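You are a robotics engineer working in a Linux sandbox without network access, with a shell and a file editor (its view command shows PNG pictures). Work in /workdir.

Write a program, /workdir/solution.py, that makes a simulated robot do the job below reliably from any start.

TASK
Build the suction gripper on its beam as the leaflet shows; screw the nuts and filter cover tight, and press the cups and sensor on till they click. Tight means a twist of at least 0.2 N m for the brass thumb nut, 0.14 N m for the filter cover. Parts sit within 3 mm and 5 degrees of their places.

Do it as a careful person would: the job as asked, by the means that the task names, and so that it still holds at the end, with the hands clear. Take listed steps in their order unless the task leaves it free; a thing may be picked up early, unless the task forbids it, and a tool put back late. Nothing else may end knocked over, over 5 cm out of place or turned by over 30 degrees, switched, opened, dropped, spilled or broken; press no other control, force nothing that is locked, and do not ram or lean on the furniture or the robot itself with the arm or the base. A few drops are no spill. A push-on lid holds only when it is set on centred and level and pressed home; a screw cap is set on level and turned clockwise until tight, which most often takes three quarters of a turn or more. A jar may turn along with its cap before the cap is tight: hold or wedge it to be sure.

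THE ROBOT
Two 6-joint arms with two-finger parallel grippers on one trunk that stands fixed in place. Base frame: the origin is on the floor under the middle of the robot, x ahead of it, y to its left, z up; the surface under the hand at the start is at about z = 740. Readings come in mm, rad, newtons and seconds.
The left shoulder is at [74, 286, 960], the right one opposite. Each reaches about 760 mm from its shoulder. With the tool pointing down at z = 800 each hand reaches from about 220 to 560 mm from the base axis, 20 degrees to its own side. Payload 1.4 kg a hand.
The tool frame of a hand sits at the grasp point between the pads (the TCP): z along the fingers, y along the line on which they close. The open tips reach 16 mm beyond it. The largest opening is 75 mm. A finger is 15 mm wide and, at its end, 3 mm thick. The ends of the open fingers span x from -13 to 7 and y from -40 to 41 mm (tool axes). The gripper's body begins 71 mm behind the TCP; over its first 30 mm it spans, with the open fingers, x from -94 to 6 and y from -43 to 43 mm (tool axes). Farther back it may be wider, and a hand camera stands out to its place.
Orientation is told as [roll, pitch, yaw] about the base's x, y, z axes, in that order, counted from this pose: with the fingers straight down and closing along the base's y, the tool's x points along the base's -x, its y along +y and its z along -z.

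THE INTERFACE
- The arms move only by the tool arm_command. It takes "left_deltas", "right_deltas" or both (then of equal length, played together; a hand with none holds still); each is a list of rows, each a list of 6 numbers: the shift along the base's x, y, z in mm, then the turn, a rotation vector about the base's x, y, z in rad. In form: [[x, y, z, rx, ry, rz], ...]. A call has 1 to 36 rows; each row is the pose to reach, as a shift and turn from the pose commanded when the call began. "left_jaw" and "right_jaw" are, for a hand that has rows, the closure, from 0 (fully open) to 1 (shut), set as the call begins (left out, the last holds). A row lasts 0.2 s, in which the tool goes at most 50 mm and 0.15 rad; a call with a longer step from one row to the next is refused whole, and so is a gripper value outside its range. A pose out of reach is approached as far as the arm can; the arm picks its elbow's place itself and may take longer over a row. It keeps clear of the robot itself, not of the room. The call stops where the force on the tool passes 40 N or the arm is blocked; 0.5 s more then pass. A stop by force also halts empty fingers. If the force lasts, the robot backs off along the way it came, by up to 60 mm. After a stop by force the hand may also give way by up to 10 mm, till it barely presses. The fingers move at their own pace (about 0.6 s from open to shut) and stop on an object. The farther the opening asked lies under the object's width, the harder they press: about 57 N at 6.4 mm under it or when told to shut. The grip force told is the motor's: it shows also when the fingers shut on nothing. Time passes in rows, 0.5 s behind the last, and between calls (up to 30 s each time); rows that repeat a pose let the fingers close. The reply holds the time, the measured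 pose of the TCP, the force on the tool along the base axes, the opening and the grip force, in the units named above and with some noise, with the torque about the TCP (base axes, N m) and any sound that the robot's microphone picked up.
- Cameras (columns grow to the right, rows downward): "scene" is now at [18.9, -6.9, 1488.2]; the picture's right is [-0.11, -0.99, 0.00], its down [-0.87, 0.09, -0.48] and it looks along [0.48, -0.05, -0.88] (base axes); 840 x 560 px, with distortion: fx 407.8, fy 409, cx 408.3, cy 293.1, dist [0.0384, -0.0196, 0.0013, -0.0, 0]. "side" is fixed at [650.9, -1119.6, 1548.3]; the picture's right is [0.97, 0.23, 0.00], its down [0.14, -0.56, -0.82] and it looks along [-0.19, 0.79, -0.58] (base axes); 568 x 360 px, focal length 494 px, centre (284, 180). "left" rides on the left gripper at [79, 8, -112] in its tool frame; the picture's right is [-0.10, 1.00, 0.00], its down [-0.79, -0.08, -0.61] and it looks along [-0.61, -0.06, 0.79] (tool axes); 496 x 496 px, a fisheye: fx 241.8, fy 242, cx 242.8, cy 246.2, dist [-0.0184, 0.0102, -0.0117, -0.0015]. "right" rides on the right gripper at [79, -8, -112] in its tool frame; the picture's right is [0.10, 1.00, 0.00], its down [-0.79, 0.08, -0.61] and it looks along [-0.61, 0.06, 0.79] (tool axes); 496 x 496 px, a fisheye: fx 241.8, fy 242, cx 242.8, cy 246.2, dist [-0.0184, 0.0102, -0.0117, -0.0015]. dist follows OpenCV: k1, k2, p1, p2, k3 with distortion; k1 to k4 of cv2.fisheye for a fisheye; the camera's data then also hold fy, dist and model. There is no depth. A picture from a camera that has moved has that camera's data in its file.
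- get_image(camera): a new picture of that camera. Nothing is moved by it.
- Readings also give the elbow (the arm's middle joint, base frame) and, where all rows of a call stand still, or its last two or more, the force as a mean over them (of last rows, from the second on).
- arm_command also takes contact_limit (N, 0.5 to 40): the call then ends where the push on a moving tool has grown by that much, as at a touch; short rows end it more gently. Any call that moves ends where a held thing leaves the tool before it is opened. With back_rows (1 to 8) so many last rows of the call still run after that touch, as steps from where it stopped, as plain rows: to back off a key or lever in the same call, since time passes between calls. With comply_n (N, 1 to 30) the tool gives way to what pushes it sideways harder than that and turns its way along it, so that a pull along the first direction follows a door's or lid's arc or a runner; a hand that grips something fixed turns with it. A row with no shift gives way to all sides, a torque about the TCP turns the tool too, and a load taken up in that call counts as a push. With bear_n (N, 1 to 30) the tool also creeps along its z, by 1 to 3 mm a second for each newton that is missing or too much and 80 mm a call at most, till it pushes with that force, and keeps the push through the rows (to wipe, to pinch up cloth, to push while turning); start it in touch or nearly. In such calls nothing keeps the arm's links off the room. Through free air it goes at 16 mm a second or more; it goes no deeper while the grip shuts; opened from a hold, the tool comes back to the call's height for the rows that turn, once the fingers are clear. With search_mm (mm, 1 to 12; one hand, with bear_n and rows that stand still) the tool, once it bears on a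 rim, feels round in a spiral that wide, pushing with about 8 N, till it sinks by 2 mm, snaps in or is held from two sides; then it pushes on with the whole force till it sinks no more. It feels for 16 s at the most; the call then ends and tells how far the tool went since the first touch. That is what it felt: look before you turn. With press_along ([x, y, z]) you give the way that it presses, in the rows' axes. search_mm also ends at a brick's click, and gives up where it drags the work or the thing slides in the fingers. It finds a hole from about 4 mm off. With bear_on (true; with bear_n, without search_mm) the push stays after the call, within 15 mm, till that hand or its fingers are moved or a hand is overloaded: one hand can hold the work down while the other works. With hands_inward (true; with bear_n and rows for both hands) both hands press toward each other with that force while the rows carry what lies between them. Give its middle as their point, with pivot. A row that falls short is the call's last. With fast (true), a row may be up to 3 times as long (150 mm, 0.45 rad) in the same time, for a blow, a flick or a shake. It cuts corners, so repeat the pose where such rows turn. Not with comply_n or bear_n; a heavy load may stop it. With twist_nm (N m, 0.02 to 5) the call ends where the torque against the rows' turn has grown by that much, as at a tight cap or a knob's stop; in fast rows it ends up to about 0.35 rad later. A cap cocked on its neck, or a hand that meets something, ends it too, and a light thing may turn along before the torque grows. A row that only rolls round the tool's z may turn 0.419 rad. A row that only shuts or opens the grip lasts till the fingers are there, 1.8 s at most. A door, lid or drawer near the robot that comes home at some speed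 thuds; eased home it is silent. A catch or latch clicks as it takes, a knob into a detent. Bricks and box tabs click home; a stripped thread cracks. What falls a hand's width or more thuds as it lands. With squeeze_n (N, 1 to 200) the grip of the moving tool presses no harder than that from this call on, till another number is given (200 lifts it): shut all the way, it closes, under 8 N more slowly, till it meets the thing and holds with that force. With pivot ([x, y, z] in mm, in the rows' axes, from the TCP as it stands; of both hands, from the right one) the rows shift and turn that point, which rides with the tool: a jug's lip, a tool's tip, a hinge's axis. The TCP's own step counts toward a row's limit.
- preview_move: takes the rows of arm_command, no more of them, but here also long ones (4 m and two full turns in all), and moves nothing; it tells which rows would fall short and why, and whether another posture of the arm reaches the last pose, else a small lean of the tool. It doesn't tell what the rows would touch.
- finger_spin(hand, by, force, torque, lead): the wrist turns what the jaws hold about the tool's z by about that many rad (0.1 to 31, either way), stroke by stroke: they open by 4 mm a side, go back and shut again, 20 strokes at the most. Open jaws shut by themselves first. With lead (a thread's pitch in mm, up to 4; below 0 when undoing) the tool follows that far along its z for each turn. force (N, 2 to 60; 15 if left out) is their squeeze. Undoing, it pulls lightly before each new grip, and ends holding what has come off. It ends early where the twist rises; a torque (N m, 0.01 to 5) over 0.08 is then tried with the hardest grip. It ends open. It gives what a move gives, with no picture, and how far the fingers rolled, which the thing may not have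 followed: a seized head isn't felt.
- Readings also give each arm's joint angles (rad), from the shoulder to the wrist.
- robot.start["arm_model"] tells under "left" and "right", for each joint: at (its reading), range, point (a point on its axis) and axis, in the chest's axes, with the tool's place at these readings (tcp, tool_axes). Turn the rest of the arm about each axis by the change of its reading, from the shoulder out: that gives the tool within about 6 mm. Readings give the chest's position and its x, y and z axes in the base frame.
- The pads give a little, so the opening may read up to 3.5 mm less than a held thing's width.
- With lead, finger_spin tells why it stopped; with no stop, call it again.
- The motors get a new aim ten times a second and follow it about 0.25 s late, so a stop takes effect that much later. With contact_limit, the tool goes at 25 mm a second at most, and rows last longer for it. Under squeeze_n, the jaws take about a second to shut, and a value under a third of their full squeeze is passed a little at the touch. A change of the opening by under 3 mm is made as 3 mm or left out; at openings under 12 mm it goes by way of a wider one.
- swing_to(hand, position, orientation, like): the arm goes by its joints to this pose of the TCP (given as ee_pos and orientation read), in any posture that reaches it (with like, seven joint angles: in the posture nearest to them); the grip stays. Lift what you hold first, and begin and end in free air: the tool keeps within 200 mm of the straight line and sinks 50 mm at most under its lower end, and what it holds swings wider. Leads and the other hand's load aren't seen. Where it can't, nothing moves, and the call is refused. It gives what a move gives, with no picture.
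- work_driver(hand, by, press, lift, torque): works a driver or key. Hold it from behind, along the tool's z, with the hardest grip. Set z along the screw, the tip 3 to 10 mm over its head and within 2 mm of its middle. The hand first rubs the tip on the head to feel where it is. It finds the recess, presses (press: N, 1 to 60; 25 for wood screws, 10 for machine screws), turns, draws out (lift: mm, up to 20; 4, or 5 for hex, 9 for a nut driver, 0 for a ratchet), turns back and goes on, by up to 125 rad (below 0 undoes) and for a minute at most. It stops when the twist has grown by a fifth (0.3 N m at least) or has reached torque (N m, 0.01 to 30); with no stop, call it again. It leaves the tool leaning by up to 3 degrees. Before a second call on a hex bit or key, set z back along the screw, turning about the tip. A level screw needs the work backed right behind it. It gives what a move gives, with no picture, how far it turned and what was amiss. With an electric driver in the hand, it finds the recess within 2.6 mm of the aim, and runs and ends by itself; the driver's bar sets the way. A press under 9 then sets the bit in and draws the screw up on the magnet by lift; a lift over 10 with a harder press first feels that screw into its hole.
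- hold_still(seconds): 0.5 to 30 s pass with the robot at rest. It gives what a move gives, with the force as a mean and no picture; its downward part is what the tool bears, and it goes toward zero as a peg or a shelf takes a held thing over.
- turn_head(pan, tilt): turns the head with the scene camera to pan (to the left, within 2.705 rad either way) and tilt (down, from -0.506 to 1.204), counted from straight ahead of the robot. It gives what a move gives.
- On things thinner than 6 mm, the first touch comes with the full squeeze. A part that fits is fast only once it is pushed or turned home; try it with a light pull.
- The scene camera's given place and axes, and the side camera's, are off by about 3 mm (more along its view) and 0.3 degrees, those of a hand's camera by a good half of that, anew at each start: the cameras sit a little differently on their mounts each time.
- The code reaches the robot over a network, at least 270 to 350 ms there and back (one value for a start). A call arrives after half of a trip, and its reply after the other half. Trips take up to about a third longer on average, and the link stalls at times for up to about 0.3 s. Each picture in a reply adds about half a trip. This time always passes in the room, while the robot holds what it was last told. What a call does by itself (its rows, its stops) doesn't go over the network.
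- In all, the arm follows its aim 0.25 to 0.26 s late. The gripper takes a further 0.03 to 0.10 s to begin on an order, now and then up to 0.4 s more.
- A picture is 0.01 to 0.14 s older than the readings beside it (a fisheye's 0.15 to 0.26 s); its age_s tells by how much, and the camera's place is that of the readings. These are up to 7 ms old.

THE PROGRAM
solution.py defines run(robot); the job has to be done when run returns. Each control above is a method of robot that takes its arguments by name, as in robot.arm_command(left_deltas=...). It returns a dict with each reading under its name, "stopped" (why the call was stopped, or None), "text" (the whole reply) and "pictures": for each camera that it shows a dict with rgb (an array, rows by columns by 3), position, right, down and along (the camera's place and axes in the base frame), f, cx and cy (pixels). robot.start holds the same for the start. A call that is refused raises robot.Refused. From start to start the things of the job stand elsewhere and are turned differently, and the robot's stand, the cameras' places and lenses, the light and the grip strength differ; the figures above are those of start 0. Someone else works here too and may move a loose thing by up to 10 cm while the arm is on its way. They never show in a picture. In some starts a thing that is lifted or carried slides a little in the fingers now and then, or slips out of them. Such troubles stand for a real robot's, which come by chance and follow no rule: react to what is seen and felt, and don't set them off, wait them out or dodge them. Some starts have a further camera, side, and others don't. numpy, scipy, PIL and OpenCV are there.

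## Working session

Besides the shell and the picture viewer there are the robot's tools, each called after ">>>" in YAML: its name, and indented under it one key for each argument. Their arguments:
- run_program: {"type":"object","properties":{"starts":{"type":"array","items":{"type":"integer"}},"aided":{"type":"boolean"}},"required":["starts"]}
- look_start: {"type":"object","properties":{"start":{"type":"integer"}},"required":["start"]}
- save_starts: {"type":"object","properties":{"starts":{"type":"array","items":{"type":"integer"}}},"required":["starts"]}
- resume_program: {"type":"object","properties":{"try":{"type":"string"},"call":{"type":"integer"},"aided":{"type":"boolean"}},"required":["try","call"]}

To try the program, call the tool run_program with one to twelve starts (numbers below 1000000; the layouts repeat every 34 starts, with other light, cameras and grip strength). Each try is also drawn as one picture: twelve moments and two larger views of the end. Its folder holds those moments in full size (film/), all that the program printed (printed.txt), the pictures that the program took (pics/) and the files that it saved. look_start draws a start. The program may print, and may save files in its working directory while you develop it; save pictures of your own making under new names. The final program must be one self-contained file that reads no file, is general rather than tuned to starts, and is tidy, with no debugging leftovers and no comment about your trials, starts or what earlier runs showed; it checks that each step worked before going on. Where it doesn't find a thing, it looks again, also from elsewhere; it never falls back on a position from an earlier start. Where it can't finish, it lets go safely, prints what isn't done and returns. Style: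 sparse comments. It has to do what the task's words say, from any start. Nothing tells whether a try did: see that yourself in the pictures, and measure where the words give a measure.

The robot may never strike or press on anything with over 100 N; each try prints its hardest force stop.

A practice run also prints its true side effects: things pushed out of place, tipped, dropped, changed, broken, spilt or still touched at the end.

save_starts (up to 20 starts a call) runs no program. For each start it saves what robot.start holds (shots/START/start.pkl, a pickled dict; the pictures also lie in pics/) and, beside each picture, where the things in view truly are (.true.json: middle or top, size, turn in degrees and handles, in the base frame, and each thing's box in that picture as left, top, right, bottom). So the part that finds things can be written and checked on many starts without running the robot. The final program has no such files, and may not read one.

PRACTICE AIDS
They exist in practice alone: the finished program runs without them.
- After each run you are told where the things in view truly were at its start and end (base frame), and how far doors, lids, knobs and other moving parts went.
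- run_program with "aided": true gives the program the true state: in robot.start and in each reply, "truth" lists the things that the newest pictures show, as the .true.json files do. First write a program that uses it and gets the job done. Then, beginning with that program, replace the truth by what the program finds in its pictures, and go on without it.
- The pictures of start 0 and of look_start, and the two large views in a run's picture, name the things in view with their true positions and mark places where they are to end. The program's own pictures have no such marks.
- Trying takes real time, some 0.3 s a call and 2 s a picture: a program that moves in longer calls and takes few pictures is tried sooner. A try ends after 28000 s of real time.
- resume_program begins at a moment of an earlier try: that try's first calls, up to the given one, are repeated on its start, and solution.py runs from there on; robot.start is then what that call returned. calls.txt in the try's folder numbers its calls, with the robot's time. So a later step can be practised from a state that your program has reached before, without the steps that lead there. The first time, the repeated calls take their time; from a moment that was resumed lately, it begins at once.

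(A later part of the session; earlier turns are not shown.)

```bash
cd /workdir; for s in 0 3 10 12 4 5; do echo "== $s"; grep -E " beam 0|SHOVE|shove |TROUBLE|END|  blob.*\(|=====" runs/049_start$s/log.txt | awk '/SHOVE/{f=1} f||/ beam 0/' | cut -c1-210 | head -42; done
```

```text
== 0
   0    0.0 beam 0.52 [493.34 -19.55 740.  ]
 214  447.5 ===== SHOVE -0.1 nut at [555.  36. 747.] tilt 0 left axis [ 0.3  -0.3  -0.91] y [ 0.05  0.95 -0.3 ] tip [535.  44. 750.] stroke [14. -6.  0.]
 225  469.1 shove from [ 1.33  0.75  1.27 -0.07 -0.18  0.2 ] [-0.3 -0.3 -0.8] [([556.0, 32.0, 747.0], 0, 22.0, [740.0, 754.0])]
 226  471.5 shove to [ 2.1  -0.75  7.73 -0.26 -0.64  0.08] [ 0.3 -0.6  0.1]
 234  491.1   blob ['nut', 'sensor'] 0 [556.4   35.73] 0.84 0.46 ('nut', array([557. ,  34.6, 747. ]), 0)
 234  491.1 ===== SHOVE -21.1 cup at [414.  28. 752.] tilt 0 left axis [ 0.58 -0.58 -0.57] y [0.71 0.71 0.  ] tip [422.  46. 756.] stroke [-33. -79.   0.]
 242  514.6 shove from [-1.07  0.54 -1.3   0.18  0.5  -0.14] [-0.2  0.1 -0.6] []
 243  520.9 shove to [ 1.04 -0.18  0.13 -0.05  0.31  0.3 ] [0.1 0.4 0.6]
 251  544.3   blob ['cup'] 0 [374.23 -37.98] 0.89 0.89 ('cup', array([372.8, -36.7, 751.5]), 0)
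 251  544.3 ===== SHOVE -20.3 cup at [440. -64. 752.] tilt 0 left axis [ 0.79  0.21 -0.57] y [0.55 0.15 0.82] tip [440. -85. 747.] stroke [ 0. 50.  0.]
 258  566.7 shove from [-0.96 -0.5   1.16  0.17 -0.08 -0.27] [-0.6 -2.4  0.5] [([439.0, -67.0, 751.0], 0, 8.0, [740.0, 763.0])]
 259  571.2 shove to [-0.94 -1.86  1.16 -0.16  0.03 -0.46] [-0.1  0.2  0.8]
 267  594.4   blob ['cup'] 0 [439.43 -27.38] 0.89 0.75 ('cup', array([437.5, -25.5, 751.5]), 0)
 267  594.4 ===== SHOVE -24.6 nut at [445. 115. 747.] tilt 0 left axis [ 0.58 -0.58 -0.57] y [-0.41  0.41 -0.82] tip [460. 130. 747.] stroke [-46. -46.   0.]
 277  617.2 shove from [ 2.22  0.62  2.73  0.16 -0.68 -0.05] [-0.8  0.5 -0.2] [([445.0, 112.0, 747.0], 0, -11.0, [740.0, 754.0])]
 278  622.5 shove to [ 1.99  1.64  0.95  0.3  -0.29  0.43] [-0.7  1.3 -0.4]
 286  648.3   blob ['nut', 'sensor'] 0 [406.63  75.87] 0.89 0.7 ('nut', array([406.3,  75.4, 747. ]), 0)
 286  648.3 ===== SHOVE 1.1 nut at [557.  35. 747.] tilt 0 left axis [ 0.3  -0.3  -0.91] y [ 0.05  0.95 -0.3 ] tip [542.  50. 750.] stroke [ 11. -11.   0.]
 294  669.6 shove from [-0.71 -0.58 -0.33  1.09 -0.46  0.02] [0.2 0.4 0.3] []
 295  672.1 shove to [ 1.51  0.48  1.58 -0.03 -0.36  0.31] [-0.1 -0.3 -1.1]
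 303  691.5   blob ['nut', 'sensor'] 0 [566.35 -13.77] 0.77 0.52 ('nut', array([568. , -14.2, 747. ]), 0)
 303  691.5 =====   3.4 cup       at [438. -25.] tilt 0 left h((0, 0, 13), None, 0) o39 pick(-82,20) -> [340. 138.] (-30,20)
 323  730.7 =====   3.1 nut       at [406.  75.] tilt 0 left h((0, 0, 13), None, 0) o42 pick(-30,20) -> [342.  20.] (-45,20)
 340  761.2 =====   8.9 nut       at [568. -14.] tilt 0 right h((0, 0, 13), None, 0) o34 pick(60,25) -> [ 468. -402.] (-15,25)
 344  775.9 TROUBLE Moved('the nut is not where it was') 
 353  797.4   blob ['nut', 'sensor'] 0 [567.9  -14.26] 0.85 0.49 ('nut', array([568.4, -14.1, 747. ]), 0)
 353  797.4 =====   9.0 nut       at [568. -14.] tilt 0 right h((0, 0, 13), None, 0) o34 pick(60,25) -> [ 468. -402.] (-15,25)
 374  842.4 END []
    if not near or STATE.get('stuck'): note('END',[(p.kind,p.centre-w.beam.p) for p in near]);raise Trouble('end')
== 3
   0    0.0 beam 0.88 [498.68  35.21 740.  ]
 282  576.2 ===== SHOVE -17.9 cup at [453.  85. 752.] tilt 0 left axis [ 0.82  0.   -0.57] y [0.57 0.   0.82] tip [453.  65. 747.] stroke [ 0. 50.  0.]
 289  594.6 shove from [ 0.13  0.04  0.9  -0.08 -0.36 -0.22] [ 0.1  0.1 -1.7] [([447.0, 78.0, 751.0], 0, -87.0, [740.0, 763.0])]
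 290  598.9 shove to [ 0.41 -1.03  0.44 -0.24 -0.46 -0.22] [-0.4  0.   0. ]
 298  624.1   blob ['cup'] 0 [457.26 127.32] 0.89 0.77 ('cup', array([454.5, 128.1, 751.5]), 0)
 298  624.1 ===== SHOVE -21.1 cup at [574. 171. 751.] tilt 0 left axis [ 0.21 -0.79 -0.57] y [ 0.58  0.57 -0.58] tip [556. 179. 747.] stroke [ 42. -17.   0.]
 305  644.3 shove from [-0.25 -0.4   0.74  0.26  0.05 -0.14] [-1.7  0.1 -0.8] [([568.0, 164.0, 751.0], 0, 143.0, [740.0, 763.0])]
 306  648.3 shove to [ 0.77  1.04  1.87  0.06 -0.03  0.16] [ 0.4  0.7 -1.1]
 314  668.7   blob ['cup'] 0 [616.92 153.84] 0.89 0.8 ('cup', array([612.9, 154.7, 751.5]), 0)
 314  668.7 =====   3.8 cup       at [455. 128.] tilt 0 left h((0, 0, 13), None, 0) o39 pick(0,30) -> [340. 135.] (-30,30)
 335  708.1 END []
    if not near or STATE.get('stuck'): note('END',[(p.kind,p.centre-w.beam.p) for p in near]);raise Trouble('end')
== 10
   0    0.0 beam 0.68 [445.29 -21.14 740.  ]
 339  655.7 ===== SHOVE -22.0 cup at [ 504. -163.  752.] tilt 0 right axis [ 0.    0.82 -0.57] y [-0.71  0.41  0.58] tip [ 489. -177.  747.] stroke [35. 35.  0.]
 351  683.9 shove from [-0.38 -2.51 -0.26  0.87  0.37 -0.21] [-0.6  1.  -0.1] []
 352  688.3 shove to [ 1.18 -0.96  0.32  0.2   0.1  -0.22] [-0.8 -0.5 -0.1]
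 360  710.3   blob ['cup'] 0 [ 503.22 -146.83] 0.7 0.72 ('cup', array([ 504.2, -146.7,  751.5]), 0)
 360  710.3 ===== SHOVE -21.2 cup at [383.  23. 752.] tilt 0 right axis [ 0.5   0.5  -0.71] y [-0.85  0.15 -0.5 ] tip [383.   3. 747.] stroke [ 0. 50.  0.]
 368  730.4 shove from [-0.56 -0.38 -0.23  0.    0.27 -0.06] [-0.4  0.4  0.7] [([383.0, 22.0, 751.0], 0, 170.0, [740.0, 763.0])]
 369  734.8 shove to [-1.51  0.2  -0.67 -0.28  0.45 -0.14] [ 0.7 -0.2  0.1]
 377  756.9   blob ['cup'] 0 [399.26  37.32] 0.69 0.69 ('cup', array([393.3,  38.9, 751.5]), 0)
 377  756.9 ===== SHOVE -14.2 cup at [ 504. -147.  752.] tilt 0 right axis [ 0.    0.82 -0.57] y [-0.    0.57  0.82] tip [ 504. -167.  747.] stroke [ 0. 25.  0.]
 384  776.2 shove from [-1.27  1.49 -0.14 -0.12  0.5   0.02] [-2.   1.1 -0.3] []
 385  779.3 shove to [-2.09  0.35 -2.63  0.04  0.61  0.06] [-0.6  0.2 -0.1]
 393  801.4   blob ['cup'] 0 [ 506.32 -131.05] 0.83 0.71 ('cup', array([ 504.1, -131.1,  751.5]), 0)
 393  801.4 ===== SHOVE -10.7 cup at [393.  39. 752.] tilt 0 right axis [ 0.41  0.71 -0.57] y [-0.29 -0.5  -0.82] tip [393.  19. 747.] stroke [ 0. 20.  0.]
 400  822.7 shove from [-0.91 -0.56 -0.79 -0.39  0.46 -0.09] [ 0.1 -0.8 -0.2] [([391.0, 38.0, 751.0], 0, 122.0, [740.0, 763.0])]
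 401  825.5 shove to [-0.6  -1.41 -0.57 -0.25  0.32 -0.33] [-1.  -0.6  0.5]
 409  849.7   blob ['cup'] 0 [400.26  43.89] 0.71 0.68 ('cup', array([396. ,  45. , 751.5]), 0)
 409  849.7 =====   6.4 cup       at [ 504. -131.] tilt 0 right h((0, 0, 13), None, 0) o39 pick(90,0) -> [295.  20.] (60,0)
 437  902.7 ===== SHOVE -10.1 cup at [396.  45. 752.] tilt 0 left axis [ 0.68 -0.18 -0.71] y [ 0.68 -0.18  0.71] tip [388.  26. 747.] stroke [11. 28.  0.]
 448  933.6 shove from [ 0.95 -5.44  8.87 -1.39 -1.15 -0.17] [-1.6  1.8  2.1] [([394.0, 44.0, 751.0], 0, 114.0, [740.0, 763.0])]
 449  937.2 shove to [ -9.41 -23.85   3.93  -3.91   0.9   -3.07] [-6.8 -2.6  2.8]
 457  961.7   blob ['cup'] 0 [397.33  43.99] 0.89 0.72 ('cup', array([396. ,  45.8, 751.5]), 0)
 457  961.7 ===== SHOVE -1.9 cup at [396.  46. 752.] tilt 0 left axis [ 0.68 -0.18 -0.71] y [ 0.68 -0.18  0.71] tip [382.  31. 747.] stroke [18. 18.  0.]
 464  985.2 shove from [-0.71 -1.09  0.17  0.02  0.1  -0.03] [-0.3  0.1 -0.8] [([394.0, 44.0, 751.0], 0, 114.0, [740.0, 763.0])]
 465  988.4 shove to [-1.25  1.04 -1.37  0.09  0.59 -0.28] [-0.4  0.1 -0.6]
 473 1012.1   blob ['cup'] 0 [409.17  55.94] 0.89 0.82 ('cup', array([408.8,  57.4, 751.5]), 0)
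 473 1012.1 =====  17.4 cup       at [409.  57.] tilt 0 left h((0, 0, 13), None, 2) PINCH -15 o32 pick(-15,40) -> [555. 295.] (0,35)
 476 1025.5 TROUBLE Moved('a part nearby has been moved') 
 485 1048.5   blob ['cover', 'filter'] 0 [341.42 -30.12] 0.89 0.91 ('cover', array([335.9, -24.5, 757.7]), 0)
 485 1048.5 =====  17.4 cup       at [408.  57.] tilt 0 left h((0, 0, 13), None, 2) PINCH -15 o32 pick(-15,40) -> [555. 295.] (0,35)
 493 1072.0 TROUBLE Trouble('the left hand met something') 
 497 1080.8 =====  17.8 cup       at [408.  57.] tilt 0 right h((0, 0, 13), None, 2) PINCH -15 o32 pick(-22,35) -> [ 560. -350.] (0,30)
 521 1132.6 END []
    if not near or STATE.get('stuck'): note('END',[(p.kind,p.centre-w.beam.p) for p in near]);raise Trouble('end')
== 12
   0    0.0 beam 0.84 [441.48  30.43 740.  ]
 310  633.6 ===== SHOVE -0.6 cup at [514.  67. 752.] tilt 0 right axis [ 0.3   0.3  -0.91] y [-0.05  0.95  0.3 ] tip [499.  53. 756.] stroke [11. 11.  0.]
 317  650.1 shove from [-0.36  0.74  1.13  0.45 -0.06  0.12] [-3.9 -1.8  0.5] [([516.0, 63.0, 751.0], 0, -78.0, [740.0, 763.0])]
 318  652.6 shove to [ 2.26  1.25  2.78  0.5  -0.43 -0.24] [-1.9 -1.3  0. ]
 327  680.0   blob ['cup'] 0 [526.38  79.38] 0.81 0.56 ('cup', array([525.9,  79.1, 749.8]), 82)
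 327  680.0 ===== SHOVE -11.6 nut at [393. -14. 747.] tilt 0 right axis [ 0.41  0.71 -0.57] y [-0.29 -0.5  -0.82] tip [393. -36. 747.] stroke [ 0. 30.  0.]
 335  709.4 shove from [ 1.07 -0.23 -0.12  0.    0.07 -0.28] [-0.9 -0.1 -0.6] [([395.0, -16.0, 747.0], 0, -49.0, [740.0, 754.0])]
 336  712.7 shove to [ 0.92 -1.01 -0.53 -0.28  0.37 -0.24] [ 0.2 -0.1 -0.1]
 344  739.8   blob ['nut', 'sensor'] 0 [401.08   4.07] 0.76 0.53 ('nut', array([401.4,   4.2, 747. ]), 0)
 344  739.8 =====   3.1 filter    at [342.  32.] tilt 0 right h((0, 0, 16), None, 0) o32 pick(52,20) -> [ 515. -352.] (0,20)
 365  781.9 ===== SHOVE -17.5 cup at [526.  79. 750.] tilt 82 left axis [ 0.11 -0.41 -0.91] y [0.97 0.26 0.  ] tip [516. 102. 755.] stroke [ 17. -42.   0.]
 375  806.5 shove from [ 0.8  -0.27  0.46 -0.54  0.37 -0.22] [ 1.5 -0.1 -0.3] [([527.0, 77.0, 750.0], 83, -37.0, [734.0, 766.0])]
 376  810.7 shove to [ 6.57 -2.31  7.65 -1.18 -0.79  0.15] [ 4.2 -1.5  0.3]
 384  831.8   blob ['cup'] 0 [540.    67.01] 0.89 0.55 ('cup', array([538.8,  65.8, 749.8]), 83)
 384  831.8 ===== SHOVE -13.5 cup at [539.  66. 750.] tilt 83 left axis [ 0.18  0.18 -0.97] y [-0.71  0.71  0.  ] tip [539.  90. 755.] stroke [  0. -30.   0.]
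 392  857.0 shove from [-0.33  1.12  1.08  0.24 -0.56  0.11] [ 3.2 -1.2 -0.7] [([540.0, 63.0, 750.0], 83, -37.0, [735.0, 765.0])]
 393  861.3 shove to [ 1.98  1.28  4.25 -0.1  -0.44  0.53] [ 1.5 -0.9  0. ]
 401  883.0   blob ['cup'] 0 [547.33  45.97] 0.89 0.53 ('cup', array([545.8,  45. , 749.6]), 83)
 401  883.0 END [('nut', array([-40.08, -26.28,   7.  ]))]
    if not near or STATE.get('stuck'): note('END',[(p.kind,p.centre-w.beam.p) for p in near]);raise Trouble('end')
== 4
   0    0.0 beam 0.8 [546.1  -18.13 740.  ]
 251  506.1 ===== SHOVE -21.0 cup at [469. 121. 752.] tilt 0 left axis [ 0.71 -0.41 -0.57] y [0.5  0.87 0.  ] tip [477. 140. 756.] stroke [-31. -74.   0.]
 259  527.6 shove from [-0.22 -0.54  0.16 -0.24  0.11  0.04] [ 0.6  0.1 -0.9] [([466.0, 116.0, 751.0], 0, -155.0, [740.0, 763.0])]
 260  533.5 shove to [ 0.28  0.8  -0.47  0.08 -0.03  0.25] [ 0.8  0.4 -0.8]
 267  555.4   blob ['nut', 'sensor'] 0 [ 317.5  -350.14] 0.53 0.39 ('nut', array([ 316.2, -349.6,  747. ]), 180)
 267  555.4   blob ['cup'] 0 [444.74  51.31] 0.89 0.91 ('cup', array([442.8,  52.4, 751.5]), 0)
 267  555.4 ===== SHOVE 1.2 cup at [ 505. -148.  752.] tilt 0 left axis [ 0.58 -0.58 -0.57] y [ 0.41 -0.41  0.82] tip [ 505. -128.  747.] stroke [  0. -25.   0.]
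 275  579.0 shove from [-0.07  0.37  0.18  0.03  0.06  0.07] [ 0.7  0.7 -0.8] [([502.0, -153.0, 751.0], 0, 153.0, [740.0, 763.0])]
 276  582.1 shove to [ 1.23  1.22 -0.02  0.28  0.12  0.39] [0.1 0.3 0.4]
 285  611.7   blob ['cup'] 0 [ 510.85 -161.7 ] 0.7 0.67 ('cup', array([ 512.5, -160.6,  751.5]), 0)
 285  611.7 ===== SHOVE -22.2 cover at [485.  30. 758.] tilt 0 left axis [ 0.5  -0.5  -0.71] y [0.85 0.15 0.5 ] tip [485.  55. 747.] stroke [  0. -55.   0.]
 292  633.8 shove from [ 0.03  0.68 -0.33  0.14 -0.05  0.21] [ 0.8  0.3 -0.3] []
 293  638.5 shove to [-0.36  1.16 -0.72  0.35  0.22  0.11] [-0.3  0.2 -0.1]
 301  660.4   blob ['nut', 'sensor'] 0 [ 312.84 -348.97] 0.5 0.36 ('nut', array([ 313.6, -349.1,  747. ]), 180)
 301  660.4   blob ['cover', 'filter'] 0 [497.64 -27.32] 0.88 0.65 ('cover', array([495.2, -20.4, 757.7]), 0)
 301  660.4 ===== SHOVE -0.0 cup at [ 513. -161.  752.] tilt 0 right axis [ 0.58  0.58 -0.57] y [-0.21  0.79  0.58] tip [ 520. -179.  756.] stroke [-8. 18.  0.]
 310  685.3 shove from [-0.08 -0.98  1.43 -0.1  -0.46 -0.  ] [-1.  -1.6  1. ] [([510.0, -165.0, 751.0], 0, 156.0, [740.0, 763.0])]
 311  688.2 shove to [ 0.17 -0.54  0.55 -0.1  -0.18 -0.21] [-1.1  1.  -0.8]
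 348  773.4   blob ['cup'] 0 [ 508.83 -149.17] 0.79 0.69 ('cup', array([ 509.4, -149.3,  751.5]), 0)
 348  773.4 =====   5.3 cover     at [495. -20.] tilt 0 left h((0, 0, 24), None, 0) o46 pick(-68,20) -> [330.  30.] (-45,20)
 370  815.5 ===== SHOVE -0.7 cup at [ 509. -149.  752.] tilt 0 right axis [ 0.41  0.71 -0.57] y [0.29 0.5  0.82] tip [ 509. -170.  756.] stroke [ 0. 15.  0.]
 381  842.3 shove from [-4.7  -4.08  4.22  0.47  1.27 -0.56] [-8.2 -2.4  4. ] [([507.0, -153.0, 751.0], 0, 158.0, [740.0, 763.0])]
 382  845.2 shove to [ -4.   -16.92   5.83   1.39   2.73  -1.71] [-8.7 -8.9  8.2]
 390  867.6   blob ['cup'] 0 [ 508.75 -148.62] 0.75 0.68 ('cup', array([ 509.1, -149.3,  751.5]), 0)
 390  867.6 ===== SHOVE 1.3 cup at [ 509. -149.  752.] tilt 0 right axis [ 0.41  0.71 -0.57] y [0.29 0.5  0.82] tip [ 509. -170.  756.] stroke [ 0. 15.  0.]
 400  892.3 shove from [-4.07 -4.23  4.78  0.67  0.85 -0.36] [-7.  -3.1  5.1] [([507.0, -153.0, 751.0], 0, 158.0, [740.0, 763.0])]
 401  895.1 shove to [ -3.13 -16.97   6.65   1.73   2.47  -1.69] [-8.  -9.8  9.4]
 409  917.5   blob ['cup'] 0 [ 508.75 -148.92] 0.76 0.67 ('cup', array([ 509.1, -149.1,  751.5]), 0)
 409  917.5 END [('cup', array([ -36.97, -131.  ,   11.52]))]
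    if not near or STATE.get('stuck'): note('END',[(p.kind,p.centre-w.beam.p) for p in near]);raise Trouble('end')
== 5
   0    0.0 beam 0.82 [497.36  27.8  740.  ]
 244  515.5 ===== SHOVE -15.8 nut at [585.  93. 747.] tilt 0 left axis [ 0.3  -0.3  -0.91] y [0.71 0.71 0.  ] tip [565. 101. 747.] stroke [ 23. -10.   0.]
 253  535.2 shove from [ 1.11 -0.13  1.22 -0.53 -0.06 -0.15] [-1.5 -0.2 -0.8] [([585.0, 90.0, 747.0], 0, 153.0, [740.0, 754.0])]
 254  538.2 shove to [ 2.77 -1.51  9.16 -0.51 -0.7  -0.34] [-1.1  0.8  1.3]
 262  557.3   blob ['nut', 'sensor'] 0 [600.7  86.4] 0.86 0.66 ('nut', array([601.1,  85.6, 747. ]), 0)
 262  557.3 =====   3.3 cup       at [422.  31.] tilt 0 right h((0, 0, 13), None, 0) o39 pick(75,15) -> [ 400. -300.] (0,15)
 280  599.0 =====   4.1 cup       at [594.  12.] tilt 0 left h((0, 0, 13), None, 0) o39 pick(-45,35) -> [385. 388.] (15,35)
 303  652.5 ===== SHOVE -16.3 filter at [577. -33. 751.] tilt 0 right axis [ 0.15  0.55 -0.82] y [-0.97  0.26  0.  ] tip [571. -48. 756.] stroke [19. 46.  0.]
 312  674.8 shove from [-0.18 -0.04 -0.65 -0.06  0.45  0.12] [ 0.5  0.7 -0.6] [([574.0, -32.0, 751.0], 0, 8.0, [740.0, 762.0])]
 313  679.2 shove to [ 4.47 -1.61  0.43 -0.05 -0.49 -0.16] [4.9 1.6 0.3]
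 321  698.5   blob ['cover', 'filter'] 0 [ 692.77 -397.1 ] 0.81 0.02 ('filter', array([ 693.5, -396.7,  751. ]), 0)
 321  698.5   blob ['cover', 'filter'] 0 [ 734.84 -397.85] 0.8 0.03 ('filter', array([ 735.6, -397.4,  751. ]), 0)
 321  698.5   blob ['cover', 'filter'] 0 [ 773.8 -396.5] 0.79 0.01 ('filter', array([ 774.3, -396.1,  751. ]), 0)
 321  698.5   blob ['cover', 'filter'] 0 [596.21   9.62] 0.57 0.47 ('filter', array([596.6,   9.6, 751.1]), 0)
 321  698.5 ===== SHOVE -8.3 sensor at [443. -16. 749.] tilt 90 right axis [ 0.79 -0.21 -0.57] y [-0.55  0.15 -0.82] tip [443.  15. 747.] stroke [  0. -50.   0.]
 330  722.8 shove from [-2.03  0.88 -1.14 -0.41  0.67 -0.14] [-1.7 -1.4 -0.5] []
 331  727.3 shove to [-0.04  1.3  -3.11 -0.06  0.31  0.26] [ 0.2  0.7 -0.7]
 339  752.0   blob ['nut', 'sensor'] 0 [451.66 -52.98] 0.89 0.58 ('sensor', array([451.2, -53.8, 749. ]), 90)
 339  752.0 ===== SHOVE -14.8 cup at [451. 156. 752.] tilt 0 left axis [ 0.88  0.23 -0.42] y [0.41 0.11 0.91] tip [451. 136. 747.] stroke [ 0. 50.  0.]
 346  774.6 shove from [-1.39 -0.66 -0.38  0.14  0.06 -0.31] [-1.1  0.3 -0.1] [([447.0, 155.0, 751.0], 0, 123.0, [740.0, 763.0])]
 347  779.0 shove to [-0.4  -1.27 -0.88 -0.16  0.16 -0.42] [-1.3  0.7  0. ]
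 355  804.1   blob ['cup'] 0 [455.81 194.58] 0.89 0.76 ('cup', array([453.5, 195.7, 751.5]), 0)
 355  804.1 =====   3.9 filter    at [597.  10.] tilt 0 left h((0, 0, 16), None, 0) o32 pick(-45,35) -> [308.  40.] (-45,35)
 380  850.5 ===== SHOVE 1.4 sensor at [451. -54. 749.] tilt 90 right axis [ 0.09  0.   -1.  ] y [0. 1. 0.] tip [451. -83. 754.] stroke [ 0. 15.  0.]
 391  877.2 shove from [ 0.41  0.53  2.36 -0.14  0.06  0.05] [0.8 1.9 2.1] []
 392  879.8 shove to [-0.91 -1.89 -0.79 -0.17  0.35 -0.15] [-1.3 -0.4  0.6]
 400  901.8   blob ['nut', 'sensor'] 0 [451.99 -45.56] 0.89 0.59 ('sensor', array([452.1, -45.5, 749. ]), 90)
 400  901.8 ===== SHOVE 1.2 sensor at [452. -46. 749.] tilt 90 right axis [ 0.79 -0.21 -0.57] y [-0.55  0.15 -0.82] tip [452. -17. 747.] stroke [  0. -15.   0.]
 410  929.1 shove from [-4.06  3.04  2.55 -0.01  0.34  0.6 ] [-2.2 -0.5  1.6] []
 411  931.8 shove to [-3.07  9.33  0.49  0.98  0.25  1.27] [-2.2  0.6  0.9]
 419  955.2   blob ['nut', 'sensor'] 0 [451.97 -44.95] 0.89 0.57 ('sensor', array([451.9, -45.3, 749. ]), 90)
 419  955.2 END [('sensor', array([-45.48, -73.06,   9.  ]))]
    if not near or STATE.get('stuck'): note('END',[(p.kind,p.centre-w.beam.p) for p in near]);raise Trouble('end')
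```

```bash
cd /workdir; df -h . | tail -1; ls runs | tail -30; wc -l src/*; cat tmp/e1.py; cat build.py
```

```text
/dev/vda        252G   21G   61G  26% /
045_start0
045_start11
045_start15
045_start17
045_start19
045_start22
045_start24
045_start27
045_start3
045_start30
045_start5
045_start6
048_start35
048_start38
048_start47
048_start52
048_start54
048_start60
048_start61
048_start67
048_start70
048_start78
048_start79
048_start91
049_start0
049_start10
049_start12
049_start3
049_start4
049_start5
   190 src/00_geom.py
   415 src/10_vision.py
   116 src/20_models.py
   446 src/30_arm.py
   303 src/40_world.py
   472 src/50_plan.py
   878 src/60_job.py
  2820 total
import re
def sub(path, old, new, n=1):
    s=open(path).read()
    assert s.count(old)>=1, (path, old)
    assert n==0 or s.count(old)==n, (path, old, s.count(old))
    open(path,'w').write(s.replace(old,new))
def between(path, a, b, new):
    s=open(path).read();i=s.index(a);j=s.index(b,i)
    open(path,'w').write(s[:i]+new+s[j:])
A,W,P,J,M,V,G=('/workdir/src/'+f for f in('30_arm.py','40_world.py','50_plan.py','60_job.py','20_models.py','10_vision.py','00_geom.py'))
"""build.py            -> dev/prog.py only
   build.py dev [RESUME] -> solution.py that loads src + hook (development only)
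   build.py FILE       -> the same with FILE appended
   build.py final      -> self-contained solution.py"""
import glob,sys,hashlib,re
src=''.join(open(f).read() for f in sorted(glob.glob('/workdir/src/*.py')))
mode=sys.argv[1] if len(sys.argv)>1 else None
full=src+open('/workdir/dev/hook.py').read()+(open(mode).read() if mode not in(None,'final','dev') else '')
if len(sys.argv)>2: full+=f'\nRESUME={sys.argv[2]!r}\n'
open('/workdir/dev/prog.py','w').write(full)
if mode=='final':
    out=''.join(l for l in src.splitlines(True) if not re.match(r'\s*(note|snap|checkpoint|probe_note)\(|\s*robot = tap\(|\s*job = restored\(|\s*C0 = ',l))
    compile(out,'solution.py','exec');open('/workdir/solution.py','w').write(out)
elif mode:
    f='/workdir/dev/builds/b%s.py'%hashlib.md5(full.encode()).hexdigest()[:8];open(f,'w').write(full)
    open('/workdir/solution.py','w').write(f'''import importlib.util,sys
spec=importlib.util.spec_from_file_location('prog',{f!r});prog=sys.modules['prog']=importlib.util.module_from_spec(spec);spec.loader.exec_module(prog)
run=prog.guarded
''')
```

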